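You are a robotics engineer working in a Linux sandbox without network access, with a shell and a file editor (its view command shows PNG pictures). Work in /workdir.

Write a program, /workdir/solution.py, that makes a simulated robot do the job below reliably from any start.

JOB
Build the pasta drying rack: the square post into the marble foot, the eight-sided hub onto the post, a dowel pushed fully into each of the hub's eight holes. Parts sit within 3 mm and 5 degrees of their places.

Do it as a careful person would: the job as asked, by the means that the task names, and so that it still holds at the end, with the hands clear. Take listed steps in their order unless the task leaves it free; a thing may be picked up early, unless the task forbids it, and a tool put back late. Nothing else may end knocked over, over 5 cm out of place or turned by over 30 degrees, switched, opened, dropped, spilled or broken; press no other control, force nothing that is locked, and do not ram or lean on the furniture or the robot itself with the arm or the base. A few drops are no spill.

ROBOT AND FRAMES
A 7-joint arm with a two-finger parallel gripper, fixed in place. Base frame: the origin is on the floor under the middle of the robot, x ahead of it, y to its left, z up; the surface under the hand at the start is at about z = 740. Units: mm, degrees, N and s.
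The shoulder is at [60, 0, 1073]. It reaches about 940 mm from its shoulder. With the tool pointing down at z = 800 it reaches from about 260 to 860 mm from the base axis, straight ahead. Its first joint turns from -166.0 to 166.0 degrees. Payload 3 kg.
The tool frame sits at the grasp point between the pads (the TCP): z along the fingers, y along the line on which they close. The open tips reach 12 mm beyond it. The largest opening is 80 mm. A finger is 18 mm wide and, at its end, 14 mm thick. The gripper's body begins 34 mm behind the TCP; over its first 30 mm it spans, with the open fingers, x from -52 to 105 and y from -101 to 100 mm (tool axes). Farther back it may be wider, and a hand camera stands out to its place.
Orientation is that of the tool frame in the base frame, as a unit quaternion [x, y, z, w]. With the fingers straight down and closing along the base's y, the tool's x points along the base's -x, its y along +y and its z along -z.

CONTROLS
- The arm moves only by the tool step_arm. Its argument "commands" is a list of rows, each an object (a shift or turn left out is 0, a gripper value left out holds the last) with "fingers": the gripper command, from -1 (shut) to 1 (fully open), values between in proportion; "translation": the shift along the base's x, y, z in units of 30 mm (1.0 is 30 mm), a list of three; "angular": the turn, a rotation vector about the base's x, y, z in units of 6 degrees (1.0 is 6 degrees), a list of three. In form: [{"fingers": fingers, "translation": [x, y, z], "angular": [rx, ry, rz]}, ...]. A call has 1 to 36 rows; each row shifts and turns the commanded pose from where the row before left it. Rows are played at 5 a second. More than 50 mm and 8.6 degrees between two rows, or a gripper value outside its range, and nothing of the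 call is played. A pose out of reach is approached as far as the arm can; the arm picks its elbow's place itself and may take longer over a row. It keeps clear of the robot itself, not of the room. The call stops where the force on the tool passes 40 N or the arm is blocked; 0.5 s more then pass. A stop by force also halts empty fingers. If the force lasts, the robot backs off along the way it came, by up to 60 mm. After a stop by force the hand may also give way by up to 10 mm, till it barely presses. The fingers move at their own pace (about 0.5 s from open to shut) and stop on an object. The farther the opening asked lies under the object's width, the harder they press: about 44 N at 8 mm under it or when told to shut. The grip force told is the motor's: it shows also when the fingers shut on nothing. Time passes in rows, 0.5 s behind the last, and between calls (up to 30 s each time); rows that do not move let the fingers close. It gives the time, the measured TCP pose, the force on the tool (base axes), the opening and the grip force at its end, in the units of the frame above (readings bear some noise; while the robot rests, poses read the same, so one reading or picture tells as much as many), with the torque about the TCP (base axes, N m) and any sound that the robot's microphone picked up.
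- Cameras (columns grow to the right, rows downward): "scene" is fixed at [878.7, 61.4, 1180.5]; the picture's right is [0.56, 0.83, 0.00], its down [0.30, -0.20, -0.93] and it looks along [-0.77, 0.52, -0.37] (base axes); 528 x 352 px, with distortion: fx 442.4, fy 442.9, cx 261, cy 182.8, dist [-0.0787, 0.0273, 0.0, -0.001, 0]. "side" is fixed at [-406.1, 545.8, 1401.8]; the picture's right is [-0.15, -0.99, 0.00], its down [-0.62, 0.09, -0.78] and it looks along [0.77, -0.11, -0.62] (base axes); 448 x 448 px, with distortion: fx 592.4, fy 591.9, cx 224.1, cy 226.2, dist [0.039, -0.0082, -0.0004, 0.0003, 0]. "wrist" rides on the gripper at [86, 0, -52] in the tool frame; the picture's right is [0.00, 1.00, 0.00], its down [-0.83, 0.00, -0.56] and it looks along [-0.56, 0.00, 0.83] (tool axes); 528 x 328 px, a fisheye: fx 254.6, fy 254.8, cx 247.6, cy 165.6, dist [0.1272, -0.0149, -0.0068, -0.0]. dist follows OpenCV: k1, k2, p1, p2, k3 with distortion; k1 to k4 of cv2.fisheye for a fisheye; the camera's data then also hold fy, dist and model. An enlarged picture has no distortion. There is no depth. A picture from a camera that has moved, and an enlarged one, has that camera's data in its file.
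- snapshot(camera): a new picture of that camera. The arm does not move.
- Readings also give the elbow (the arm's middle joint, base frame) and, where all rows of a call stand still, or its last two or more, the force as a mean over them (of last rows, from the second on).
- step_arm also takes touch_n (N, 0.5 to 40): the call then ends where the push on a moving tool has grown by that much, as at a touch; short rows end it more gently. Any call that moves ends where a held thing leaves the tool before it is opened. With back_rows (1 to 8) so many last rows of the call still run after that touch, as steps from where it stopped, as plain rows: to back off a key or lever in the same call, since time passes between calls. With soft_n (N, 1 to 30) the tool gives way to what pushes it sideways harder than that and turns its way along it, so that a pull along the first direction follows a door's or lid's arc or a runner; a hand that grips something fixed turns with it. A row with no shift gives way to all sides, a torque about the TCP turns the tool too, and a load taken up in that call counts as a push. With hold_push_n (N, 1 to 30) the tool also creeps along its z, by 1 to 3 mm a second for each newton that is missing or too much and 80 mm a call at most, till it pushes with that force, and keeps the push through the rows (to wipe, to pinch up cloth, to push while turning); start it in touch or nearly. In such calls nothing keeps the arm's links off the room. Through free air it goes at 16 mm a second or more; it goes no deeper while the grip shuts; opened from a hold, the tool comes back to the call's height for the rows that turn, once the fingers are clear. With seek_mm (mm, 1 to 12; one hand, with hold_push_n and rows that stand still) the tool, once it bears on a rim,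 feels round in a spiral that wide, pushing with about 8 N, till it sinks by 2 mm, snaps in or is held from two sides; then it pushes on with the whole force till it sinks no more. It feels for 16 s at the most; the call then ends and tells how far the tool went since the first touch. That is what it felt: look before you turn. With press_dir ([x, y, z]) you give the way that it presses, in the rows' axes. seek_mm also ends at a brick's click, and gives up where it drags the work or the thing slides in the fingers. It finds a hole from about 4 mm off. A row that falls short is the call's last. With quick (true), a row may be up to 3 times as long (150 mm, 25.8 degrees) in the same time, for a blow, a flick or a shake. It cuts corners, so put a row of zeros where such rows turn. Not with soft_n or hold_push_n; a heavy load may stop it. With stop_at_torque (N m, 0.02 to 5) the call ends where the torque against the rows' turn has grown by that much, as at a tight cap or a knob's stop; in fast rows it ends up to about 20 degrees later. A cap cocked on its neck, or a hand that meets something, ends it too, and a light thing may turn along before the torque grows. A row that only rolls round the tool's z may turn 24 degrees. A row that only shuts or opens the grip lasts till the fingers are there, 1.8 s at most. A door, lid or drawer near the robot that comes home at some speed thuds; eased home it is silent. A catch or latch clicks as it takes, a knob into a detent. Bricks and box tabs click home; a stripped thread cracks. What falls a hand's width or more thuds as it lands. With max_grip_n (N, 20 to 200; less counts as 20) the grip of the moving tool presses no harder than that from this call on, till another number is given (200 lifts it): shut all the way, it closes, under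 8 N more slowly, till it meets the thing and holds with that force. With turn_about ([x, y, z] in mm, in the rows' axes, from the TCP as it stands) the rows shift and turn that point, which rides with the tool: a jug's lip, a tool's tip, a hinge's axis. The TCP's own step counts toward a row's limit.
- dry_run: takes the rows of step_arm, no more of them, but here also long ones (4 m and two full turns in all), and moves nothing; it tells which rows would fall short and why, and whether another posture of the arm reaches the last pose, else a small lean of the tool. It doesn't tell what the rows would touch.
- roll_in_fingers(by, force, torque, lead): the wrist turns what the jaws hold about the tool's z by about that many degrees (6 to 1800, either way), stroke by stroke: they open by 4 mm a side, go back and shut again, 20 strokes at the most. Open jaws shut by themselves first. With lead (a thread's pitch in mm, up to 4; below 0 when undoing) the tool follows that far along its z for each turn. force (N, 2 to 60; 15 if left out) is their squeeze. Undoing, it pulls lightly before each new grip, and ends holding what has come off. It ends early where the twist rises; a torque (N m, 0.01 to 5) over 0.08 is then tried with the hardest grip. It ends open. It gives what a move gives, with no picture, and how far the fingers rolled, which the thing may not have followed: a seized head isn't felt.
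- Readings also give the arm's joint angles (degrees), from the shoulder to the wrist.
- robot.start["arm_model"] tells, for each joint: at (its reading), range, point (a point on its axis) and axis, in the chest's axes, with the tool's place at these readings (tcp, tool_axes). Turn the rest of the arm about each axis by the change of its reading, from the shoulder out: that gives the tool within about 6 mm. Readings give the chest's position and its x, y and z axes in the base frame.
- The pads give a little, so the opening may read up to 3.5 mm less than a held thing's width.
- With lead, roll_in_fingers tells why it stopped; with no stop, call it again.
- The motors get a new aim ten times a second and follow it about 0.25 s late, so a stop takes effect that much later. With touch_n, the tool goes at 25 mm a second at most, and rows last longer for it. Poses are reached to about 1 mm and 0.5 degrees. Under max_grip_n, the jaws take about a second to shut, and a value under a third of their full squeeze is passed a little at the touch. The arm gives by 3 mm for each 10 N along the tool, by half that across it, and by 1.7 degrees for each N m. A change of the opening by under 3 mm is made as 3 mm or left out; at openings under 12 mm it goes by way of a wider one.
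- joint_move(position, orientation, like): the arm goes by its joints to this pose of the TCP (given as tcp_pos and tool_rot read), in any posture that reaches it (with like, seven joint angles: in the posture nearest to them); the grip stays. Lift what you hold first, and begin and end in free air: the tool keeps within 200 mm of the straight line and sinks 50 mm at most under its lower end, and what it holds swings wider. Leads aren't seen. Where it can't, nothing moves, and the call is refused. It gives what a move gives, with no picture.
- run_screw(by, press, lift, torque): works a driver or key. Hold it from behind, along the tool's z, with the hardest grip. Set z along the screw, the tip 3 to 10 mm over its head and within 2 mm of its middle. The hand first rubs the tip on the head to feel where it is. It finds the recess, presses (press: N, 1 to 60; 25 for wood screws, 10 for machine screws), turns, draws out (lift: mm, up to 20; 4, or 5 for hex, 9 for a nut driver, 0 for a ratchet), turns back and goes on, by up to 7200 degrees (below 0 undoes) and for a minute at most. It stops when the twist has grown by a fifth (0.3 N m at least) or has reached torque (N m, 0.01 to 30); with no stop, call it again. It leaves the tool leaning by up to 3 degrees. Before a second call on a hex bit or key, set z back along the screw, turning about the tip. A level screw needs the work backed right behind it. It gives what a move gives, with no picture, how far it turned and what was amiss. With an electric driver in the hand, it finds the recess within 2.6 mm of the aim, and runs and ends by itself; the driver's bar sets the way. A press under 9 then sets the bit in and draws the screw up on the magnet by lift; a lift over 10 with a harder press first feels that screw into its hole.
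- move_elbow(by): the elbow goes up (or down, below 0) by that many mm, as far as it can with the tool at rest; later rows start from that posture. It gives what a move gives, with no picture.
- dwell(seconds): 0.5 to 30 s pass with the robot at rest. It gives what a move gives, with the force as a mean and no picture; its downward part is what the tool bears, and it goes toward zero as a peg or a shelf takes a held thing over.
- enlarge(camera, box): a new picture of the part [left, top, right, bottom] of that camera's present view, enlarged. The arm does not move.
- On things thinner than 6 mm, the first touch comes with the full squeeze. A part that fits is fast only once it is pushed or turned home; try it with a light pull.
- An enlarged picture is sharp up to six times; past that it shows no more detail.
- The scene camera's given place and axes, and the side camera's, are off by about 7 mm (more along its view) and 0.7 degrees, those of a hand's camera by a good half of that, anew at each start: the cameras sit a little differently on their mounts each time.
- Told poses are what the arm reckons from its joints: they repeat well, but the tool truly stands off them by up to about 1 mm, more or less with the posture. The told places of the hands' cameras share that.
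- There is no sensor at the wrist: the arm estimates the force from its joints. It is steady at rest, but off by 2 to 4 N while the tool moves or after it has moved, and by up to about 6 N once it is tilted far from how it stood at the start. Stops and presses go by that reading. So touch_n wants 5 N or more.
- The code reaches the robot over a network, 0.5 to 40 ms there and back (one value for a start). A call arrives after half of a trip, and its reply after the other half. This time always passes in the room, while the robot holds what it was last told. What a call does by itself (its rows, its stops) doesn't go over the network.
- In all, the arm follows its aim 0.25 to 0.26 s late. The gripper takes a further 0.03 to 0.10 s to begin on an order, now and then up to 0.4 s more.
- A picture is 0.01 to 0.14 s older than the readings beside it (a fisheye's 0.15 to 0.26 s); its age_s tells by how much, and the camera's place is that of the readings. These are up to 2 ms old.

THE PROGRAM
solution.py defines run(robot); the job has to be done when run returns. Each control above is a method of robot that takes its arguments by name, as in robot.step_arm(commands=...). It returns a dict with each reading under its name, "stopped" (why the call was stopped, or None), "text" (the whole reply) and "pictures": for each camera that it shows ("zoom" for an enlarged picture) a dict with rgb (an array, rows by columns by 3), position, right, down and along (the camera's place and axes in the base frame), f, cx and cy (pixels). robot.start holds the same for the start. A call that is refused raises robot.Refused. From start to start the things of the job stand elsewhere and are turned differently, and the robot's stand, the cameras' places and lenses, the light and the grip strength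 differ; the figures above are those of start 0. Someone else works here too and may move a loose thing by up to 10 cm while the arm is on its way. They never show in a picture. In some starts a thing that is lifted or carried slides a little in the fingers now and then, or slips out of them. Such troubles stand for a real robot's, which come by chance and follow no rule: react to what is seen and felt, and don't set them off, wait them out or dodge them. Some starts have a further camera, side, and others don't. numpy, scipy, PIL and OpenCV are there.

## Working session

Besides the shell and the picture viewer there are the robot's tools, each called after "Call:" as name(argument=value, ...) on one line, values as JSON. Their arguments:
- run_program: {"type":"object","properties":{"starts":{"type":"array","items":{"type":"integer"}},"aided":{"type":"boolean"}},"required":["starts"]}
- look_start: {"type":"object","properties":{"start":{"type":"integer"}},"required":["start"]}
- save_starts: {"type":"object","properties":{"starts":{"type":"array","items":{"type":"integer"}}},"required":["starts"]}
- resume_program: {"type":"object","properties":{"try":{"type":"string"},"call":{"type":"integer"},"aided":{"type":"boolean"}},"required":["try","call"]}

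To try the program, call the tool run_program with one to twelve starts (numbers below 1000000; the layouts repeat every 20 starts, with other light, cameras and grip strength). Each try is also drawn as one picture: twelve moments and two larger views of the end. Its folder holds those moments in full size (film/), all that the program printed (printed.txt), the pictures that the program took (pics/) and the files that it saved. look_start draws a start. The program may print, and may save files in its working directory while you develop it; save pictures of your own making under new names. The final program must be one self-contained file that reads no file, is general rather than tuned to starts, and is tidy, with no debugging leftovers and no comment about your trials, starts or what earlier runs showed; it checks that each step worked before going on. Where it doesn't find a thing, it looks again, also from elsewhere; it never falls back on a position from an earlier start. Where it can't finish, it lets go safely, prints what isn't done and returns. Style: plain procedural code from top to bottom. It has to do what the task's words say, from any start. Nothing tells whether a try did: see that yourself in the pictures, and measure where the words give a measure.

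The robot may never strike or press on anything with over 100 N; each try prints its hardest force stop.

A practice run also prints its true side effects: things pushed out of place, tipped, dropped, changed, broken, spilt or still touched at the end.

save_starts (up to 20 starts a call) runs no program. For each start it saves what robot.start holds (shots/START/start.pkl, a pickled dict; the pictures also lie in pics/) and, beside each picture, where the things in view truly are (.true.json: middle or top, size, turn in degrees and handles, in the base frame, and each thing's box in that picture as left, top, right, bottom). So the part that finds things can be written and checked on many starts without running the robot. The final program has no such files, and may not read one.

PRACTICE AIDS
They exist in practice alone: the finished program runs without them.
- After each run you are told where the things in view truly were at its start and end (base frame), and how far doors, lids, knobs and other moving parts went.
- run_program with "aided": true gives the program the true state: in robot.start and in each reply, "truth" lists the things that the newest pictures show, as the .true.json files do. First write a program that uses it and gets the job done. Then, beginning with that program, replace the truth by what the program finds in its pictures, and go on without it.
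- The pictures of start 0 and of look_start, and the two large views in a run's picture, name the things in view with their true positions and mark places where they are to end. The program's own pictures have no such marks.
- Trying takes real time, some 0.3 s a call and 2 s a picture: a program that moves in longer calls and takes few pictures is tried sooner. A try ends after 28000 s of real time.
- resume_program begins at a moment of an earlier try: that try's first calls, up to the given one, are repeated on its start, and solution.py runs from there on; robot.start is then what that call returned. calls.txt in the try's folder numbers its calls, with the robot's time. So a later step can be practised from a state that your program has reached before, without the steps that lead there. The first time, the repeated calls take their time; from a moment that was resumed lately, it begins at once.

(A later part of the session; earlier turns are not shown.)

```bash
cd /workdir && cat src/30_vision.py
```

```text
# ---------------------------------------------------------------- pictures

def make_view(picture):
    """A picture with its camera's data."""
    told = pose(picture["position"], np.column_stack([picture["right"], picture["down"], picture["along"]]))
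    rgb = picture["rgb"].astype(np.float32)
    return SimpleNamespace(
        told=told, camera=told, rgb=rgb, smooth=cv2.GaussianBlur(rgb, (0, 0), 0.9),
        focal=np.array([picture["f"], picture.get("fy", picture["f"])]),
        centre=np.array([picture["cx"], picture["cy"]]), size=np.array(rgb.shape[1::-1]),
        model=picture.get("model"), dist=picture.get("dist"), tcp=told, boxes=[], beads=np.zeros((0, 4)))


def screened(view, beads):
    """The view, with these beads known to stand in the way."""
    if view is not None:
        view.beads = np.vstack([view.beads, beads])
    return view


def project(view, points):
    c = (np.asarray(points, float) - view.camera[:3, 3]) @ view.camera[:3, :3]
    if view.model == "fisheye":
        k = view.dist
        r = np.maximum(np.linalg.norm(c[..., :2], axis=-1, keepdims=True), 1e-9)
        t = np.minimum(np.arctan2(r, c[..., 2:]), 1.45)
        flat = c[..., :2] / r * t * (1 + t ** 2 * (k[0] + t ** 2 * (k[1] + t ** 2 * (k[2] + t ** 2 * k[3]))))
    else:
        flat = c[..., :2] / np.maximum(c[..., 2:], 1e-3)
    return flat * view.focal + view.centre


def in_picture(view, pixels, margin=3):
    return ((pixels > margin) & (pixels < view.size - 1 - margin)).all(-1)


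def sample(image, pixels):
    pixels = np.clip(pixels, -1e4, 1e4).astype(np.float32)
    return cv2.remap(image, pixels[..., 0], pixels[..., 1], cv2.INTER_LINEAR, borderMode=cv2.BORDER_REPLICATE)


def past_beads(eye, points, beads):
    """Which points the eye sees past the beads."""
    length = np.linalg.norm(points - eye, axis=1, keepdims=True)
    middles = beads[:, :3] - eye
    along = (points - eye) / length @ middles.T
    return ~(((middles ** 2).sum(1) - along ** 2 < beads[:, 3] ** 2) & (along > 0) & (along < length)).any(1)


def unblocked(view, points):
    """Which points the camera sees past the fingers and what they hold."""
    free = past_beads(view.camera[:3, 3], points, view.beads)
    eye = place(inverse(view.tcp), view.camera[:3, 3])
    rays = place(inverse(view.tcp), points) - eye
    for box in view.boxes:
        shares = (box - eye)[:, None] / np.where(abs(rays) < 1e-9, 1e-9, rays)
        free &= shares.min(0).max(1) > np.minimum(shares.max(0).min(1), 1)
    return free


# ---------------------------------------------------------------- the parts' edges

def line_edge(a, b, count):
    points = np.linspace(a, b, count + 2)[1:-1]
    return points, np.tile(unit(np.subtract(b, a)), (count, 1))


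def polygon_edge(sides, half, z, count):
    """Points, tangents and outward normals of a level regular polygon."""
    normals = np.repeat([heading(360 * i / sides) for i in range(sides)], count, 0)
    tangents = np.cross(Z, normals)
    along = np.tile(np.linspace(-0.8, 0.8, count), sides)[:, None] * half * np.tan(np.pi / sides)
    return normals * half + tangents * along + Z * z, tangents, normals


def circle_edge(middle, u, v, radius, count):
    a = np.arange(count)[:, None] * 2 * np.pi / count
    normals = np.cos(a) * u + np.sin(a) * v
    return middle + radius * normals, np.cos(a) * v - np.sin(a) * u, normals


def facing(eye, edge):
    """The cosine under which the eye sees the face at each point of an edge."""
    return (unit(eye - edge[0]) * edge[2]).sum(1)


def pick(edge, chosen):
    return edge[0][chosen], edge[1][chosen]


def join(edges):
    return np.vstack([e[0] for e in edges]), np.vstack([e[1] for e in edges])


def foot_edges(eye):
    top = polygon_edge(4, COLLAR_HALF - 0.25, COLLAR_TOP, 10)
    base = polygon_edge(4, COLLAR_HALF - 0.25, MARBLE_TOP, 5)
    rim = circle_edge(Z * (MARBLE_TOP - 1.0), X, Y, FOOT_RADIUS - 0.6, 48)
    return join([polygon_edge(4, SOCKET_HALF, COLLAR_TOP, 14), pick(top, facing(eye, top) < -0.05),
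                 pick(base, facing(eye, base) > 0.15), pick(rim, facing(eye, rim) < -0.2)])


def hub_edges(eye):
    top = polygon_edge(8, HUB_HALF - 0.1, HUB_TOP - 0.1, 10)
    under = polygon_edge(8, HUB_HALF - 0.1, HUB_UNDERSIDE + 0.3, 6)
    knob = np.array([[0, 0, z, KNOB_RADIUS + 3] for z in (HUB_TOP + 2, HUB_TOP + 10, KNOB_TOP - 8)])
    side = facing(eye, top)
    edges = [pick(top, ((side < -0.03) | (side > 0.25)) & past_beads(eye, top[0], knob)),
             pick(under, facing(eye, under) > 0.15), circle_edge(Z * KNOB_TOP, X, Y, KNOB_RADIUS - 3.0, 20)]
    for k in range(8):
        out = heading(45 * k)
        middle = out * HUB_HALF + Z * HOLE_HEIGHT
        if unit(eye - middle) @ out > 0.3:
            edges.append(circle_edge(middle, np.cross(Z, out), Z, HOLE_RADIUS, 14))
    return join(edges)


def collar_edges(eye):
    """The outline of the square collar under the hub, as far as it shows beneath the octagon."""
    bottom = polygon_edge(4, COLLAR_HALF, 0.0, 14)
    edges = [pick(bottom, facing(eye, bottom) > 0.1)]
    for k in range(4):
        if (eye @ heading(90 * k) > COLLAR_HALF) != (eye @ heading(90 * k + 90) > COLLAR_HALF):
            corner = heading(90 * k + 45) * COLLAR_HALF * np.sqrt(2)
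            edges.append(line_edge(corner, corner + Z * HUB_UNDERSIDE, 14))
    points, tangents = join(edges)
    crossing = points + (eye - points) * (HUB_UNDERSIDE - points[:, 2:]) / (eye[2] - points[:, 2:])
    return pick((points, tangents), np.linalg.norm(crossing[:, :2], axis=1) > 1.1 * HUB_HALF)


def post_edges(eye):
    """The outline of the post, whose edges are rounded."""
    half = np.array([POST_HALF, POST_HALF, POST_LENGTH / 2])
    edges = []
    for i, j, k, count, rounding in ((0, 1, 2, 80, 1.2), (0, 2, 1, 12, 3.0), (1, 2, 0, 12, 3.0)):
        for si, sj in ((1, 1), (1, -1), (-1, 1), (-1, -1)):
            if (si * eye[i] > half[i]) != (sj * eye[j] > half[j]):
                corner = np.zeros(3)
                corner[[i, j]] = si * (half[i] - rounding), sj * (half[j] - rounding)
                along = np.eye(3)[k]
                out = unit(np.cross(along, eye - corner))
                corner = corner + out * rounding * np.sign(out @ corner)
                edges.append(line_edge(corner - along * (half[k] - 2), corner + along * (half[k] - 2), count))
    return join(edges)


def stand_edges(eye):
    """The foot's edges that show past the post standing in it, and the lower part of that post."""
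    post = in_socket(np.eye(4))
    points, tangents = post_edges(place(inverse(post), eye))
    sides, foot = (place(post, points), tangents @ post[:3, :3].T), foot_edges(eye)
    return join([pick(foot, past_beads(eye, foot[0], beads_at(POST, post))),
                 pick(sides, abs(sides[0][:, 2] - COLLAR_TOP - 35) < 30)])


def dowel_edges(eye):
    """The outline of a dowel, whose ends are chamfered."""
    chamfer = 1.5
    half = DOWEL_LENGTH / 2
    toward, across = level(eye), np.cross(Z, level(eye))
    lean = min(DOWEL_RADIUS / np.hypot(eye[0], eye[1]), 0.9)
    edges = []
    for s in (1, -1):
        side = DOWEL_RADIUS * (lean * toward + s * np.sqrt(1 - lean ** 2) * across)
        edges.append(line_edge(side - Z * (half - 2), side + Z * (half - 2), 80))
        height = s * eye[2] - half
        inset = 0 if abs(height) < np.hypot(eye[0], eye[1]) else chamfer
        rim = circle_edge(Z * s * (half - inset), toward, across, DOWEL_RADIUS - chamfer + inset, 40)
        edges.append(pick(rim, rim[2] @ toward * np.sign(height) < -0.3))
    return join(edges)


def spoke_edges(eye):
    """The outline of a dowel as far as it stands out of the hub."""
    edge = dowel_edges(eye)
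    return pick(edge, edge[0][:, 2] > 2 * HOLE_DEPTH - DOWEL_LENGTH / 2)


def end_edges(model):
    """Of a bar's edges, those that run across it."""
    def edges(eye):
        edge = model(eye)
        return pick(edge, abs(edge[1][:, 2]) < 0.5)
    return edges


# ---------------------------------------------------------------- fitting edges

def expected_edges(view, model, T):
    """The model's edge points that the view should show: in the base frame, in pixels, and their normals."""
    eye = view.camera[:3, 3]
    points, tangents = model(place(inverse(T), eye))
    points, tangents = place(T, points), tangents @ T[:3, :3].T
    pixels = project(view, points)
    shown = in_picture(view, pixels) & unblocked(view, points)
    normals = unit(project(view, points + 0.1 * tangents) - pixels)[:, ::-1] * [1, -1]
    return points[shown], pixels[shown], normals[shown]


def match_edges(view, model, T, reach):
    """Looks for the strongest edge within reach (mm) of each expected edge point."""
    points, pixels, normals = expected_edges(view, model, T)
    if len(points) == 0:
        return None
    scale = view.focal[0] / np.linalg.norm(points - view.camera[:3, 3], axis=1)
    span = np.maximum(reach * scale, 2.0)[:, None]
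    steps = np.arange(-np.ceil(span.max()) - 1, np.ceil(span.max()) + 1.1, 0.5)
    line = pixels[:, None] + normals[:, None] * steps[:, None]
    sideways = (normals[:, ::-1] * [1, -1])[:, None]
    profile = sum(sample(view.smooth, line + k * sideways) for k in (-1.5, 0, 1.5)) / 3
    slope = np.linalg.norm(profile[:, 2:] - profile[:, :-2], axis=2)
    steps = steps[1:-1]
    peaks = (slope[:, 1:-1] >= slope[:, :-2]) & (slope[:, 1:-1] > slope[:, 2:]) & (abs(steps[1:-1]) <= span)
    weight = np.sqrt(slope[:, 1:-1]) * peaks * np.exp(-0.5 * (steps[1:-1] / span) ** 2)
    best = weight.argmax(1) + 1
    a, b, c = (slope[np.arange(len(points)), best + k] for k in (-1, 0, 1))
    offset = steps[best] + 0.5 * np.clip(0.5 * (a - c) / np.minimum(a - 2 * b + c, -1e-6), -1, 1)
    found = (weight.max(1) > 0) & (b > 3.0)
    return SimpleNamespace(view=view, points=points, normals=normals, scale=scale, offset=offset, found=found,
                           pixels=pixels + offset[:, None] * normals)


def fit(views, model, start, shift_sd, turn_sd, reaches=(3.0, 2.0, 1.2, 0.7, 0.5), pivot=(0, 0, 0)):
    """The pose near start at which the model's edges lie on the pictures' edges, and the share that do.

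    shift_sd and turn_sd tell how far it may differ from start along and about the part's own axes.
    """
    sd = np.r_[np.broadcast_to(shift_sd, 3), np.broadcast_to(turn_sd, 3)].astype(float)
    pivot = np.array(pivot, float)

    def moved(x):
        return start @ pose(x[:3] + pivot, turn(x[3:])) @ pose(-pivot)

    x = np.zeros(6)
    for reach in reaches:
        matches = [m for m in (match_edges(v, model, moved(x), reach) for v in views) if m]
        if sum(m.found.sum() for m in matches) < 12:
            return start, 0.0
        local = [place(inverse(moved(x)), m.points[m.found]) for m in matches]
        noise = np.concatenate([np.maximum(0.35, 0.2 * reach * m.scale[m.found]) for m in matches])

        def misses(x):
            T = moved(x)
            return np.concatenate([((project(m.view, place(T, p)) - m.pixels[m.found]) * m.normals[m.found]).sum(1)
                                   for m, p in zip(matches, local)]) / noise

        for _ in range(4):
            r = misses(x)
            J = np.column_stack([(misses(x + 0.01 * e) - r) / 0.01 for e in np.eye(6)])
            w = 0.1 / (1 + (r / 2) ** 2) ** 2
            x = x - np.linalg.solve(J.T @ (J * w[:, None]) + np.diag(sd ** -2), J.T @ (w * r) + x / sd ** 2)
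    return moved(x), agreement(views, model, moved(x), 0.3 * len(views))


def agreement(views, model, T, tolerance=0.3, fewest=30):
    """The share of the expected edge points that have an edge within the tolerance (mm, or 0.7 pixels)."""
    matches = [m for m in (match_edges(v, model, T, 3 * tolerance) for v in views) if m]
    hits = sum((m.found & (abs(m.offset) < np.maximum(0.7, tolerance * m.scale))).sum() for m in matches)
    return hits / max(sum(len(m.points) for m in matches), fewest)


def level_grid(reach, step):
    ticks = np.arange(-reach, reach + 0.1, step)
    return np.array([(a, b, 0) for a in ticks for b in ticks])


def best_shift(view, model, guesses, shifts, step):
    """Tries each guessed pose with each shift. Gives the one whose edges match the picture best, and its score."""
    scale = view.focal[0] / np.linalg.norm(guesses[0][:3, 3] - view.camera[:3, 3])
    blur = max(0.9, 0.6 * step * scale)
    soft = cv2.GaussianBlur(np.sqrt(view.rgb + 10), (0, 0), blur)
    dx, dy = (cv2.Sobel(soft, -1, *d, scale=blur / 8) for d in ((1, 0), (0, 1)))
    tensor = np.dstack([(dx * dx).sum(2), (dx * dy).sum(2), (dy * dy).sum(2)])
    best, best_score = guesses[0], 0.0
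    for T in guesses:
        points, _, normals = expected_edges(view, model, T)
        if len(points) < 8:
            continue
        g = sample(tensor, project(view, points[::2] + shifts[:, None]))
        nx, ny = normals[::2].T
        across = g[..., 0] * nx ** 2 + 2 * g[..., 1] * nx * ny + g[..., 2] * ny ** 2
        total = g[..., 0] + g[..., 2] + 1e-9
        scores = ((across / total) ** 4 * np.sqrt(total / (total + 0.3))).sum(1) / max(len(nx), 15)
        if scores.max() > best_score:
            best, best_score = shifted(T, shifts[scores.argmax()]), scores.max()
    return best, best_score


# ---------------------------------------------------------------- spotting parts

MAP_STEP = 2.0


def top_map(view, middle, radius, z):
    """The picture laid onto the level plane at height z: its colours, where they are known, and the points."""
    ticks = np.arange(-radius, radius + 0.1, MAP_STEP)
    gx, gy = np.meshgrid(middle[0] + ticks, middle[1] + ticks)
    points = np.dstack([gx, gy, np.full_like(gx, z)])
    pixels = project(view, points)
    known = in_picture(view, pixels, 1)
    known[known] = unblocked(view, points[known])
    return sample(view.smooth, pixels), known, points


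def strongest(score, count, spacing):
    """The cells of the highest separate peaks."""
    score = score.astype(np.float32)
    cells = []
    for _ in range(count):
        row, column = np.unravel_index(score.argmax(), score.shape)
        if score[row, column] <= 0:
            break
        cells.append((row, column))
        cv2.circle(score, (int(column), int(row)), int(spacing / MAP_STEP), 0, -1)
    return cells


def find_blocks(view, part, middle, radius, floor):
    """Poses of the brown blobs that look like the foot or the hub, the likeliest first."""
    size, height, period = (HUB_HALF, HUB_TOP, 45) if part is HUB else (COLLAR_HALF, 45.0, 90)
    colours, known, points = top_map(view, middle, radius, floor + height)
    red, green, blue = np.log(colours + 12).transpose(2, 0, 1)
    brown = (np.clip(np.minimum(red - green, 2 * (green - blue)), 0, 0.45) * known).astype(np.float32)
    blobs = (cv2.GaussianBlur(brown, (0, 0), 0.6 * size / MAP_STEP)
             - cv2.GaussianBlur(brown, (0, 0), 1.5 * size / MAP_STEP))
    found = []
    for cell in strongest(blobs - 0.03, 5, 60):
        guesses = [upright(np.r_[points[cell][:2], floor], yaw) for yaw in np.arange(0, period, 7.5)]
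        T, _ = best_shift(view, part.edges, guesses, level_grid(15, 2.5), 2.5)
        found.append(fit([view], part.edges, T, (10, 10, 6), (0.5, 0.5, 8)))
    return [T for T, quality in sorted(found, key=lambda item: -item[1]) if quality > 0.45]


def find_bars(view, middle, radius, z, length, width, count):
    """Poses of level, light wooden bars of about this size, the clearest first."""
    colours, known, points = top_map(view, middle, radius, z)
    if known.sum() < 100:
        return []
    wood = ((colours[..., 0] - colours[..., 2]) / np.median(colours[known].mean(1))).astype(np.float32)
    side = wood.shape[0]
    flank, cells = int(round((0.75 * width + 5) / MAP_STEP)), int(length / MAP_STEP) | 1
    best, best_angle = np.zeros_like(wood), np.zeros_like(wood)
    for angle in np.arange(0, 180, 2.5):
        M = cv2.getRotationMatrix2D(((side - 1) / 2, (side - 1) / 2), angle, 1)
        valid = cv2.warpAffine(known.astype(np.float32), M, (side, side))
        patch = cv2.blur(cv2.warpAffine(wood, M, (side, side)), (3, max(1, int(width / 4)) | 1))
        ridge = patch - np.maximum(np.roll(patch, flank, 0), np.roll(patch, -flank, 0))
        ridge = valid * np.tanh(np.maximum(ridge, 0) / 0.25)
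        beyond = cv2.blur(ridge, (7, 1))
        beyond = np.roll(beyond, cells // 2 + 5, 1) + np.roll(beyond, -(cells // 2 + 5), 1)
        score = cv2.blur(ridge, (cells, 1), borderType=cv2.BORDER_CONSTANT) - 0.2 * beyond
        score = cv2.warpAffine(score, M, (side, side), flags=cv2.INTER_LINEAR | cv2.WARP_INVERSE_MAP)
        best_angle[score > best] = angle
        best = np.maximum(best, score)
    bars = []
    while len(bars) < count and best.max() > 0.4:
        cell = np.unravel_index(best.argmax(), best.shape)
        bars.append(pose(points[cell], axes(heading(best_angle[cell]), Z)))
        parallel = abs(wrap(best_angle - best_angle[cell], 180)) < 20
        best[(distance_to_segment(points, *ends(bars[-1], 1.3 * length)) < width) & parallel] = 0
    return bars
```

```bash
cd /workdir && cat src/35_room.py src/40_find.py
```

```text
# ---------------------------------------------------------------- keeping clear

def bead_ring(count, radius, z, size, first=0.0):
    return [[*(heading(first + 360 * i / count) * radius + Z * z), size] for i in range(count)]


def bead_row(length, size, count):
    return [[0, 0, z, size] for z in np.linspace(size - length / 2, length / 2 - size, count)]


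# Each part with its edges, how far a fit may shift and turn it as it lies, the share of its edges that must be
# seen, the beads (middle and radius) that stand for its body, and the fingers' opening on it and round it.
FOOT = SimpleNamespace(
    name="foot", edges=foot_edges, shift_sd=(5, 5, 3), turn_sd=(0.3, 0.3, 5), least=0.72,
    beads=np.array(bead_ring(40, 75, 24.5, 6) + bead_ring(12, 50, 14, 16) + bead_ring(4, 21, 49, 8, 45)))
STAND = SimpleNamespace(
    name="foot with the post", edges=stand_edges, shift_sd=(5, 5, 3), turn_sd=(0.3, 0.3, 5), least=0.62,
    beads=FOOT.beads)
POST = SimpleNamespace(
    name="post", edges=post_edges, shift_sd=(1, 5, 5), turn_sd=(3, 0.3, 0.5), least=0.68,
    beads=np.array(bead_row(POST_LENGTH + 12, 16, 28)), width=2 * POST_HALF, opening=40.0)
HUB = SimpleNamespace(
    name="hub", edges=hub_edges, shift_sd=(5, 5, 3), turn_sd=(1, 1, 4), least=0.68,
    beads=np.array(bead_ring(16, 31, 40, 13) + bead_ring(4, 18, 9, 12, 45) + bead_ring(8, 9, 74, 4)
                   + [[0, 0, 22, 26], [0, 0, 52, 14], [0, 0, 64, 14]]), width=2 * KNOB_RADIUS, opening=46.0)
DOWEL = SimpleNamespace(
    name="dowel", edges=dowel_edges, shift_sd=(3, 4, 4), turn_sd=(3, 0.5, 0.01), least=0.68,
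    beads=np.array(bead_row(DOWEL_LENGTH + 4, DOWEL_RADIUS, 32)), width=2 * DOWEL_RADIUS, opening=20.0)
SPOKE = SimpleNamespace(edges=spoke_edges)


def beads_at(part, T):
    return np.column_stack([place(T, part.beads[:, :3]), part.beads[:, 3]])


def beads_of(things):
    return np.vstack([[[0, 0, 0, 0]]] + [beads_at(part, T) for part, T in things])


def spokes(scene):
    """The dowels in the hub."""
    return [(DOWEL, scene.hub @ T) for T in scene.filled.values()]


def obstacles(scene, but=None):
    """The beads of all known things, but for any that has the given pose."""
    things = [(FOOT, scene.foot), (POST, scene.post), (HUB, scene.hub)] + [(DOWEL, T) for T in scene.loose]
    return beads_of([(part, T) for part, T in things + spokes(scene)
                     if T is not None and (but is None or apart(T, but) > 1)])


def hand_clearance(T, opening, load, beads, table):
    """The least distance from the hand, and what it holds, to the beads and the table."""
    boxes = np.concatenate([HAND + [[-2], [2]], finger_boxes(opening)])
    local = place(inverse(T), beads[:, :3])[:, None]
    outside = np.linalg.norm(np.maximum(np.maximum(boxes[:, 0] - local, local - boxes[:, 1]), 0), axis=2)
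    gap = min((outside - beads[:, 3:]).min(), (boxes * T[2, :3]).min(1).sum(1).min() + T[2, 3] - table)
    if load:
        held = beads_at(load.part, T @ load.held)
        gap = min(gap, (np.linalg.norm(held[:, None, :3] - beads[:, :3], axis=2) - held[:, 3:] - beads[:, 3]).min())
    return gap


def arm_clearance(arm, joints, beads, table):
    """The least distance from the wrist and the forearm to the beads, or to small things on the table."""
    T, points, directions = chain(arm, joints)
    elbow, wrist, forearm, bulge = points[3], points[5], directions[4], points[5] + 82 * directions[5]
    links = [(place(T, -Z * 140), place(T, -Z * 225), 58), (place(T, -Z * WRIST_BEHIND), wrist, 62),
             (wrist, bulge, 66), (bulge, wrist - 210 * forearm, 58), (wrist - 200 * forearm, elbow, 70)]
    return min(min((distance_to_segment(beads[:, :3], a, b) - beads[:, 3]).min(), min(a[2], b[2]) - table - 30) - size
               for a, b, size in links)


def rehearse(arm, scene, path, joints, opening, load, but=None):
    """Follows the path in thought. Gives the least clearance on it and the joint angles at its end."""
    beads, least = obstacles(scene, but), np.inf
    for T in path:
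        joints = solve(arm, T, joints)
        if joints is None or abs(joints[2]) > 50:
            return -np.inf, None
        least = min(least, hand_clearance(T, opening, load, beads, scene.table),
                    arm_clearance(arm, joints, beads, scene.table) - 4)
    return least, joints


def best_posture(arm, scene, path, opening, load=None, but=None):
    """The joint angles from which the path is best followed, or None, and their merit (up to about 30)."""
    best, best_merit = None, -np.inf
    stretch = min(stretch_left(arm, T) for T in path)
    for joints in postures(arm, path[0]) if stretch > 1 else []:
        gap, last = rehearse(arm, scene, path, joints, opening, load, but)
        if gap > 0:
            room = min(joint_room(arm, joints), joint_room(arm, last), stretch)
            merit = min(room, 20) - 0.3 * abs(joints[2]) + 0.3 * min(gap, 30)
            if merit > best_merit:
                best, best_merit = joints, merit
    return best, best_merit


def way_up(arm, scene, T, joints, opening, load, inward=None):
    """The corners of a way from the pose up into the free air, the joint angles there, and its clearance.

    Nothing is known of what stands beyond the parts, so from far out the way leads toward the robot first.
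    On it the last joint turns away from its stop.
    """
    roll = np.clip(joints[6], *(arm.range[6] + [28, -35])) - joints[6]
    drift = (toward_robot(arm, T) if inward is None else inward) * np.clip(distance_out(arm, T) - 520, 0, 200)
    away = np.zeros(3) if scene.foot is None else level(T[:3, 3] - scene.foot[:3, 3])
    height = max(scene.table + FREE_HEIGHT - T[2, 3], 0)
    best = [], None, -np.inf
    for aside in (0, 40, 80, 120):
        for climb, share in ((80, 1), (20, 1), (120, 1), (height, 0)):
            corner = shifted(T, share * drift + aside * away + Z * min(climb, height))
            corner = corner @ upright((0, 0, 0), roll * share * np.linalg.norm(drift) / 200)
            top = shifted(T, drift + aside * away + Z * height) @ upright((0, 0, 0), roll)
            gap, last = rehearse(arm, scene, straight(T, corner, 25) + straight(corner, top, 25), joints, opening, load)
            if gap > best[2] + 2:
                best = [corner, top], last, gap
            if gap > 10:
                return best
    return best


def rise(arm, scene, inward=None):
    """Takes the hand up into the free air, feeling its way where there is little room."""
    corners, _, gap = way_up(arm, scene, arm.aim, arm.joints, arm.opening, arm.load, inward)
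    for T in corners or [shifted(arm.aim, Z * max(scene.table + FREE_HEIGHT - arm.aim[2, 3], 0))]:
        if apart(T, arm.aim) > 1:
            move(arm, T, 30 if gap > 5 else 5, **({} if gap > 5 else {"touch_n": 10}))


def travel(arm, scene, T, joints, inward=None):
    """Takes the hand to the pose: straight if it is near and the way is clear, else over everything."""
    if apart(arm.aim, T) < 220 and np.linalg.norm(difference(arm.aim, T)[1]) < 75:
        gap, last = rehearse(arm, scene, straight(arm.aim, T, 25), arm.joints, arm.opening, arm.load)
        if gap > 10 and abs(last - joints).max() < 25:
            return move(arm, T)
    corners, high_joints, gap = way_up(arm, scene, T, joints, arm.opening, arm.load, inward)
    if gap < 0:
        raise Trouble("there is no clear way")
    rise(arm, scene)
    jump(arm, corners[1], high_joints)
    if apart(corners[0], arm.aim) > 5:
        move(arm, corners[0])
    move(arm, T, 20)


def visit(arm, scene, choices):
    """Takes the hand to the first of these poses that it can reach with room to spare. Tells whether it did."""
    for T in choices:
        if apart(T, arm.aim) < 5 and np.linalg.norm(difference(arm.aim, T)[1]) < 3:
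            return True
        joints, merit = best_posture(arm, scene, [T], arm.opening, arm.load)
        if merit > 15 and way_up(arm, scene, T, joints, arm.opening, arm.load)[2] > 8:
            travel(arm, scene, T, joints)
            return True
    return False


# ---------------------------------------------------------------- finding and measuring

def shows_end(view, part, T):
    return len(expected_edges(view, end_edges(part.edges), T)[0]) >= 6


def fit_bar(views, part, T, shift_sd, turn_sd, pivot=(0, 0, 0)):
    """Fits a post or dowel that may have slid along its length. An end that should show must be found."""
    T, _ = fit(views, part.edges, T, shift_sd, turn_sd, (3.0, 2.0, 1.0), pivot)
    with_end = [view for view in views if shows_end(view, part, T)]
    if with_end:
        T, _ = best_shift(with_end[0], part.edges, [T], np.arange(-24, 24.1, 1.0)[:, None] * T[:3, 2], 1.0)
    T, quality = fit(views, part.edges, T, shift_sd, turn_sd, (2.0, 1.2, 0.7, 0.5), pivot)
    if with_end and agreement(with_end, end_edges(part.edges), T, 0.6, 8) < 0.35:
        quality *= 0.8
    return T, quality


def locate(view, part, guess, slack):
    """The part's pose, within slack (mm) of the guess, or None if the picture doesn't show it there."""
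    if view is None:
        return None
    guesses = [turned(guess, Z * angle, guess[:3, 3]) for angle in (0, -2, 2)]
    T, _ = best_shift(view, part.edges, guesses, level_grid(slack, 1.5), 1.5)
    if part is POST or part is DOWEL:
        T, quality = fit_bar([view], part, T, part.shift_sd, part.turn_sd)
        quality *= agreement([view], end_edges(part.edges), T, 0.6, 8) > 0.4
    else:
        T, quality = fit([view], part.edges, T, part.shift_sd, part.turn_sd)
    return T if quality > part.least else None


def view_of(arm, part, T, border):
    return close_view(arm, beads_at(part, T)[:, :3], part.beads[:, 3].min() + border)


def measure(arm, part, guess, behind=()):
    """Measures a part that should be in view at the guessed pose, maybe partly behind other things."""
    T = locate(screened(view_of(arm, part, guess, 20), beads_of(behind)), part, guess, 12)
    if T is None:
        raise Trouble(f"the {part.name} isn't where it was")
    return T


def along_ray(first, second, part, T, spot, pitches):
    """Settles what a first view of a bar leaves open, its distance and its pitch, by a second view."""
    ray = unit(spot - first.camera[:3, 3])
    guesses = [turned(T, unit(np.cross(ray, T[:3, 2])) * pitch, spot) for pitch in pitches]
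    return best_shift(second, part.edges, guesses, np.arange(-21, 21.1, 1.5)[:, None] * ray, 1.0)[0]


def lookouts(arm, scene, spot, floor):
    """Takes the hand to one high place after another, first over the spot, and yields where it looks."""
    side = azimuth(spot - arm.points[0])
    reach = np.clip(np.linalg.norm((spot - arm.points[0])[:2]), 480, 740)
    height = max(scene.table + FREE_HEIGHT + 100 - floor, 440)
    for swing, nearer in ((0, 0), (-18, 0), (18, 0), (0, 170), (-40, 60), (40, 60), (-70, 100), (70, 100)):
        middle = np.r_[arm.points[0, :2], floor] + heading(side + swing) * (reach - nearer)
        choices = [looking_at(arm, middle, hanging(side + swing + camera_side, tilt), height, -10)
                   for camera_side, tilt in ((0, -25), (-30, -25), (0, -35), (0, -45), (-90, -25), (180, -15))]
        if visit(arm, scene, choices):
            yield middle


def search(arm, scene, part, spot, floor, count=1, last_seen=()):
    """Looks for so many parts of a kind on a level floor, near the spot first. Gives the poses of those found."""
    found = []
    for middle in lookouts(arm, scene, spot, floor):
        view = wide_view(arm)
        if part is POST:
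            guesses = find_bars(view, middle, 450, floor + POST_HALF, POST_LENGTH, POST.width, 5)
        elif part is DOWEL:
            guesses = find_bars(view, middle, 450, floor + DOWEL_ON_REST, DOWEL_LENGTH, DOWEL.width, 16)
        else:
            guesses = find_blocks(view, part, middle, 450, floor)
        for guess in guesses + [T for T in last_seen if T is not None]:
            if all(apart(guess, other) > 12 for other in found):
                T = locate(view_of(arm, part, guess, 30), part, guess, 7.5)
                if T is not None and all(apart(T, other) > 9 for other in found):
                    ray, lower = T[:3, 3] - view.camera[:3, 3], floor + DOWEL_ON_REST - T[2, 3]
                    found.append(shifted(T, ray * lower / ray[2]) if part is DOWEL and abs(lower) < 7 else T)
            if len(found) == count:
                return found
    return found


def find(arm, scene, part, spot, last_seen=None):
    found = search(arm, scene, part, spot, scene.table, 1, [last_seen])
    if not found:
        raise Trouble(f"the {part.name} is nowhere to be seen")
    return found[0]


def solve_mount(views, foot):
    """The mount's error and the foot's pose that best explain all views, and the worst view's misfit (mm)."""
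    error = inverse(views[0].told) @ views[0].camera
    x = np.r_[error[:3, 3], rotvec(error[:3, :3]), foot[:3, 3], azimuth(foot[:3, 0]), np.zeros(3 * len(views))]
    matches = [match_edges(view, foot_edges, view.foot, 0.5) for view in views]
    local = [place(inverse(m.view.foot), m.points[m.found]) for m in matches]

    def misses(x):
        parts = [x[:3] / [4, 4, 8], x[3:6] / 0.6, [(x[8] - TABLE) / 3], x[10:] / 0.15]
        for k, (m, points) in enumerate(zip(matches, local)):
            m.view.camera = m.view.told @ pose(x[:3], turn(x[3:6]))
            pixels = project(m.view, place(upright(x[6:9] + x[10 + 3 * k:13 + 3 * k], x[9]), points))
            parts.append(np.arcsinh(((pixels - m.pixels[m.found]) * m.normals[m.found]).sum(1)))
        return np.concatenate(parts)

    x = least_squares(misses, x, max_nfev=40).x
    return pose(x[:3], turn(x[3:6])), upright(x[6:9], x[9]), np.linalg.norm(x[10:].reshape(-1, 3), axis=1).max()


def calibrate(arm, scene):
    """Learns how the hand camera sits on its mount, by looking at the foot from several sides."""
    inward = azimuth(toward_robot(arm, scene.foot))
    views = []
    for side, tilt, roll, distance, raised in ((180, -20, 0, 300, 12), (180, -20, 0, 170, 0), (120, -5, 0, 175, -8),
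                                               (60, -15, -15, 170, 10), (0, 22, 0, 200, 0), (-50, 0, 15, 170, 10),
                                               (0, 0, 0, 180, 0), (0, 0, 0, 330, 0)):
        T = looking_at(arm, place(scene.foot, Z * 50), hanging(inward + side, tilt, roll), distance, raised)
        if visit(arm, scene, [T]):
            view = view_of(arm, FOOT, scene.foot, 15)
            view.foot = locate(view, FOOT, scene.foot, 15)
            if view.foot is not None:
                views.append(view)
                scene.foot = view.foot
    if len(views) < 5:
        raise Trouble("the foot can't be seen from enough sides")
    mount_error, foot, misfit = solve_mount(views, scene.foot)
    if misfit > 2.0:
        raise Trouble("the views of the foot don't agree")
    arm.mount_error, arm.calibrated, scene.foot, scene.table = mount_error, True, foot, foot[2, 3]
```

```bash
cd /workdir && cat src/45_grip.py src/50_post.py src/60_hub.py
```

```text
# ---------------------------------------------------------------- gripping

HOVER = 36.0


def bar_in_hand(pitch, offset, depth):
    """A bar between the pads, so deep beyond the TCP, with its z pitched from the tool's x toward the tool's z."""
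    along = turn(-Y * pitch) @ X
    return pose(Z * depth + along * offset, axes(along, -Z))


def bar_grip(arm, bar, sign, lean, held):
    """A grip on a lying bar, with the hand leaning toward the robot, and the low way to it from that side."""
    inward = level(np.cross(bar[:3, 2], Z))
    inward *= 1 if inward @ toward_robot(arm, bar) > 0 else -1
    grip = pose(bar[:3, 3], axes(sign * bar[:3, 2], Z + inward * np.tan(np.radians(lean)))) @ inverse(held)
    path = [shifted(backed(grip, HOVER), inward * 80 + Z * 35), backed(grip, HOVER), grip]
    return SimpleNamespace(bar=bar, held=held, grip=grip, inward=inward, path=path, joints=None)


def can_follow(arm, scene, part, plan):
    """Whether the arm can get to a grip on a bar. Notes the posture for it in the plan."""
    plan.joints, plan.merit = best_posture(arm, scene, plan.path, part.opening, but=plan.bar)
    return plan.joints is not None and way_up(
        arm, scene, plan.path[0], plan.joints, part.opening, None, plan.inward)[2] > 4


def close_in(arm, scene, part, plan):
    """Brings the hand over a bar, and measures the bar from two places on the way."""
    set_fingers(arm, part.opening)
    travel(arm, scene, plan.path[0], plan.joints, plan.inward)
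    first = view_of(arm, part, plan.bar, 20)
    T, _ = best_shift(first, part.edges, [plan.bar], level_grid(9, 1.5), 1.5)
    T, quality = fit_bar([first], part, T, part.shift_sd, part.turn_sd)
    if quality > 0.55:
        move(arm, plan.path[1], 5, touch_n=9)
        second = view_of(arm, part, T, 16)
        T = along_ray(first, second, part, T, T[:3, 3], (0, -3, 3, -6, 6, -9, 9, -12, 12))
        T, quality = fit_bar([first, second], part, T, 4, (3, 3, part.turn_sd[2]))
    if quality < 0.6:
        raise Trouble(f"the {part.name} isn't where it was")
    return T


def grasp(arm, part, grip, held):
    """Goes down onto a part, shuts the fingers and checks the grip. held is its pose in the tool frame."""
    move(arm, backed(grip, HOVER), 12)
    steer(arm, [backed(grip, HOVER - 3), backed(grip, HOVER - 6)])
    touched = glide(arm, arm.aim @ pose(Z * (HOVER - 6)), 4, touch_n=8)
    if touched and apart(arm.tcp, grip) > 4:
        move(arm, backed(arm.aim, HOVER), 8)
        raise Trouble(f"the hand met something on its way to the {part.name}")
    set_fingers(arm, 0)
    if not -2.5 < arm.opening - part.width < 1.2:
        set_fingers(arm, part.opening)
        move(arm, backed(arm.aim, HOVER), 8)
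        raise Trouble(f"the fingers didn't get hold of the {part.name}")
    miss = inverse(arm.tcp) @ grip
    held = pose(miss[:3, 3] * [1, 0, 1], turn(rotvec(miss[:3, :3]) * Y)) @ held
    arm.load = SimpleNamespace(part=part, held=held, taken_at=arm.tcp, failures=0)


def load_views(arm, groups, border):
    """An enlarged picture of each group of points on what the hand holds."""
    views = [close_view(arm, place(arm.tcp @ arm.load.held, points), border) for points in groups]
    views = [view for view in views if view is not None]
    if not views:
        raise Trouble(f"the {arm.load.part.name} can't be seen in the hand")
    for view in views:
        view.beads = view.beads[:0]
    return views


def update_load(arm, T, quality):
    if quality < 0.5:
        raise Trouble(f"the {arm.load.part.name} can't be made out in the hand")
    arm.load.held = inverse(arm.tcp) @ T


def look_at_held_bar(arm):
    """Measures how a bar lies between the pads, which leave it free to slide and swing in their plane."""
    part, gripped = arm.load.part, Z * inverse(arm.load.held)[2, 3]
    stretches = [np.linspace(gripped, end[:3], 12) for end in part.beads[[0, -1]]]
    views = load_views(arm, stretches, part.width / 2 + 6)
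    T, quality = fit_bar(views, part, arm.tcp @ arm.load.held, (4, 0.5, 4), (0.5, 4, part.turn_sd[2]), gripped)
    update_load(arm, T, quality)


def seat(arm, home, depth):
    """Lowers the held part into a fit of this depth and presses it home. Gives how far above home it stays."""
    def hand_at(gap):
        return shifted(home, Z * (depth + gap)) @ inverse(arm.load.held)

    def height():
        return (arm.tcp @ arm.load.held - home)[2, 3]

    move(arm, hand_at(13), 5)
    steer(arm, [hand_at(10), hand_at(7), hand_at(4)])
    free = arm.force[2]
    glide(arm, shifted(arm.aim, -Z * (depth + 6)), 2.5, touch_n=8)
    if height() > depth - 5:
        press_down(arm, 15, 1, seek_mm=5)
    if height() < depth - 5:
        press_down(arm, 15, 3)
    left = height()
    ease_off(arm, free)
    return left


def put_back(arm, scene):
    """Lays what the hand holds down where it was taken from."""
    spot, part = arm.load.taken_at, arm.load.part
    joints, _ = best_posture(arm, scene, [shifted(spot, Z * 40)], arm.opening)
    if joints is None:
        raise Trouble("there is no way back")
    travel(arm, scene, shifted(spot, Z * 40), joints)
    glide(arm, spot, 3, touch_n=6)
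    set_fingers(arm, part.opening)
    move(arm, backed(arm.aim, HOVER), 10)


# ---------------------------------------------------------------- the post

def plan_standing(arm, scene, held):
    """The best quarter turn for standing up the post so held, with the posture for it; None if there is none."""
    best, best_merit = None, -np.inf
    for quarter in range(4):
        low = in_socket(scene.foot, quarter) @ inverse(held)
        facing_out = -level(low[:3, 2]) @ toward_robot(arm, low)
        if facing_out > -0.35:
            path = [shifted(low, Z * (SOCKET_DEPTH + 60)), low, backed(low, 70)]
            joints, merit = best_posture(arm, scene, path, 50, but=scene.post)
            if merit + 15 * facing_out > best_merit:
                best, best_merit = (quarter, joints), merit + 15 * facing_out
    return best


def plan_post_grip(arm, scene):
    """The best grip on the lying post from which it can be stood up.

    Fingers that slant toward the end that will go down keep the wrist high at the foot. A leaning hand reaches
    farther; the post then rolls flat against the pads as they shut. The room round the foot is meant for the
    rack and so is free: the hand keeps abreast of the foot if it can.
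    """
    beads, plans, standing = obstacles(scene, scene.post), [], {}
    for sign, slant, offset, lean in product((1, -1), (20, 10, 0), range(0, 91, 15), range(0, 28, 3)):
        for depth in (6, 9, 12, 15):
            plan = bar_grip(arm, scene.post, sign, lean, bar_in_hand(180 - slant, offset, depth))
            stretch = stretch_left(arm, plan.grip)
            gap = hand_clearance(plan.grip, POST.opening, None, beads, scene.table) if stretch > 1 else 0
            if gap > 0:
                astray = abs((backed(plan.grip, 120) - scene.foot)[:3, 3] @ scene.post[:3, 2])
                merit = (2 * min(gap, 6) + 0.7 * min(stretch, 15) + 0.8 * min(lean, 9) + 0.2 * slant - 0.03 * offset
                         - 0.06 * depth ** 2 - 0.003 * max(astray - 40, 0) ** 2
                         - 15 * sum(apart(plan.grip, T) < 12 for T in scene.tried))
                plans.append((merit, (slant, offset), plan))
            if gap > 6 or stretch < -5:
                break
    best, best_merit = None, -np.inf
    for merit, kind, plan in sorted(plans, key=lambda item: -item[0]):
        if merit > best_merit:
            if kind not in standing:
                standing[kind] = plan_standing(arm, scene, plan.held)
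            if standing[kind] and can_follow(arm, scene, POST, plan):
                merit -= 0.2 * abs(plan.joints[2])
                best, best_merit = (plan, merit) if merit > best_merit else (best, best_merit)
    if best is None:
        raise Trouble("the post lies where the hand can't grip it")
    return best


def pick_post(arm, scene):
    for _ in range(3):
        plan = plan_post_grip(arm, scene)
        scene.post = close_in(arm, scene, POST, plan)
        if apart(scene.post, plan.bar) < 4:
            break
    scene.tried.append(plan.grip)
    grasp(arm, POST, scene.post @ inverse(plan.bar) @ plan.grip, plan.held)
    scene.post = None
    move(arm, shifted(arm.aim, Z * 40), 5, touch_n=12)
    look_at_held_bar(arm)
    rise(arm, scene, plan.inward)


def look_at_socket(arm, scene, above, joints):
    """Measures the foot with the hand turned as it will be for the post, but off to the side nearer the robot."""
    def shown(T):
        points = expected_edges(from_hand(arm, arm.lens, T), foot_edges, scene.foot)[0]
        return ((points[:, 2] > scene.foot[2, 3] + COLLAR_TOP - 5).sum() - 0.1 * apart(T, above)
                - 0.5 * max(distance_out(arm, T) - distance_out(arm, above) + 60, 0))

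    back = -level(above[:3, 2])
    choices = [shifted(above, back * behind + np.cross(Z, back) * side)
               for side, behind in product((110, -110, 150, -150), (70, 110, 150))]
    for T in sorted(choices, key=lambda T: -shown(T)):
        gap, there = rehearse(arm, scene, straight(above, T), joints, arm.opening, arm.load)
        if gap > 10 and way_up(arm, scene, T, there, arm.opening, arm.load)[2] > 5:
            travel(arm, scene, T, there)
            scene.foot = measure(arm, FOOT, scene.foot)
            return
    raise Trouble("there is no room to look at the foot")


def stand_post(arm, scene):
    """Sets the held post into the foot."""
    plan = plan_standing(arm, scene, arm.load.held)
    if plan is None:
        raise Trouble("the post can't be stood up from this grip")
    quarter, joints = plan

    def hand_at(gap):
        return shifted(in_socket(scene.foot, quarter), Z * (SOCKET_DEPTH + gap)) @ inverse(arm.load.held)

    look_at_socket(arm, scene, hand_at(60), joints)
    move(arm, hand_at(60), 20)
    move(arm, hand_at(25), 10)
    look_at_held_bar(arm)
    if seat(arm, in_socket(scene.foot, quarter), SOCKET_DEPTH) > 18:
        move(arm, shifted(arm.aim, Z * 70), 5)
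        raise Trouble("the post didn't go into the foot")
    set_fingers(arm, 50)
    scene.post, scene.post_stands = in_socket(scene.foot, quarter), True
    move(arm, backed(arm.aim, 70), 10)
    scene.foot = measure(arm, STAND, scene.foot)
    scene.post = in_socket(scene.foot)


# ---------------------------------------------------------------- the hub

KNOB_GRIP = Z * 69.0


def look_at_held_hub(arm):
    """Measures how the hub hangs between the pads. Gives the picture."""
    view = load_views(arm, [HUB.beads[:, :3]], 16)[0]
    T = arm.tcp @ arm.load.held
    swings = [turned(T, arm.tcp[:3, 1] * angle, arm.tcp[:3, 3]) for angle in (0, -3, 3, -6, 6, -9, 9)]
    T, _ = best_shift(view, hub_edges, swings, level_grid(6, 1.5) @ arm.tcp[:3, [0, 2, 1]].T, 1.0)
    update_load(arm, *fit([view], hub_edges, T, 3, 3, (2.0, 1.2, 0.7, 0.5, 0.3), KNOB_GRIP))
    return view


def pick_hub(arm, scene):
    """Takes the hub by its knob, with the camera low enough to see which way the square collar is turned."""
    inward = azimuth(toward_robot(arm, scene.hub))
    set_fingers(arm, HUB.opening)
    for tilt, side in product((18, 8), (0, 30, -30, 60, -60, 90, -90, 135, -135, 180)):
        grip = pose(place(scene.hub, KNOB_GRIP), hanging(inward + side, tilt))
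        merit = best_posture(arm, scene, [backed(grip, 80), grip], HUB.opening, but=scene.hub)[1]
        if merit > 18 and visit(arm, scene, [backed(grip, 80)]):
            break
    else:
        raise Trouble("the hub stands where the hand can't grip it")
    hub = scene.hub = measure(arm, HUB, scene.hub)
    grip = pose(place(hub, KNOB_GRIP), grip[:3, :3])
    grasp(arm, HUB, grip, inverse(grip) @ hub)
    scene.hub = None
    move(arm, shifted(arm.aim, Z * 70), 10)
    view = look_at_held_hub(arm)
    arm.load.held = max((arm.load.held @ upright((0, 0, 0), yaw) for yaw in (0, 45)),
                        key=lambda held: agreement([view], collar_edges, arm.tcp @ held, 0.5, 10))


def look_at_post_top(arm, scene, above, joints):
    """Measures the standing post past the held hub, from either side."""
    top, views = ends(scene.post, POST_LENGTH)[0], []
    for side in (75, -75):
        T = shifted(above, level(above[:3, 1]) * side)
        gap, there = rehearse(arm, scene, straight(above, T), joints, arm.opening, arm.load)
        if gap > 5:
            travel(arm, scene, T, there)
            views.append(close_view(arm, np.array([top, top - Z * 60]), 28))
    if not views or any(view is None for view in views):
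        raise Trouble("there is no room to look at the post")
    T, _ = best_shift(views[0], post_edges, [scene.post], level_grid(9, 1.5), 1.0)
    T = along_ray(views[0], views[-1], POST, T, top, (0,)) if len(views) > 1 else T
    T, quality = fit(views, post_edges, T, 3, (1, 1, 3), pivot=-Z * POST_LENGTH / 2)
    if quality < 0.6:
        raise Trouble("the post isn't where it was")
    scene.post = T


def mount_hub(arm, scene):
    """Sets the held hub onto the post and presses both home."""
    def hand_at(quarter, gap):
        return shifted(on_post(scene.post, quarter), Z * (HUB_SOCKET + gap)) @ inverse(arm.load.held)

    plans = [best_posture(arm, scene, [hand_at(k, 40), hand_at(k, -HUB_SOCKET)], HUB.opening) for k in range(4)]
    quarter = max(range(4), key=lambda k: plans[k][1] - 8 * hand_at(k, 0)[:3, 2] @ toward_robot(arm, scene.post))
    if plans[quarter][0] is None:
        raise Trouble("the hub can't be taken to the post in this grip")
    look_at_post_top(arm, scene, hand_at(quarter, 30), plans[quarter][0])
    move(arm, hand_at(quarter, 30), 15)
    look_at_held_hub(arm)
    if seat(arm, on_post(scene.post, quarter), HUB_SOCKET) > 8:
        move(arm, shifted(arm.aim, Z * 45), 5)
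        arm.load.held = arm.load.held @ upright((0, 0, 0), 45)
        raise Trouble("the hub didn't go onto the post")
    scene.hub, scene.hub_on = arm.tcp @ arm.load.held, True
    set_fingers(arm, HUB.opening)
    move(arm, backed(arm.aim, 80), 10)
    scene.hub = measure(arm, HUB, scene.hub)
    if abs(scene.hub[2, 3] - scene.table - HUB_ON_POST) > 2.5:
        press_hub(arm, scene)


def press_hub(arm, scene):
    """Takes the hub by its knob again, from just above it, and presses harder."""
    grip = pose(place(scene.hub, KNOB_GRIP), arm.aim[:3, :3])
    grasp(arm, HUB, grip, inverse(grip) @ scene.hub)
    free = arm.force[2]
    press_down(arm, 30, 4)
    ease_off(arm, free)
    set_fingers(arm, HUB.opening)
    move(arm, backed(arm.aim, 80), 10)
    scene.hub = measure(arm, HUB, scene.hub)
    if scene.hub[2, 3] - scene.table - HUB_ON_POST > 3.5:
        print("The hub or the post stays a little high.")
```

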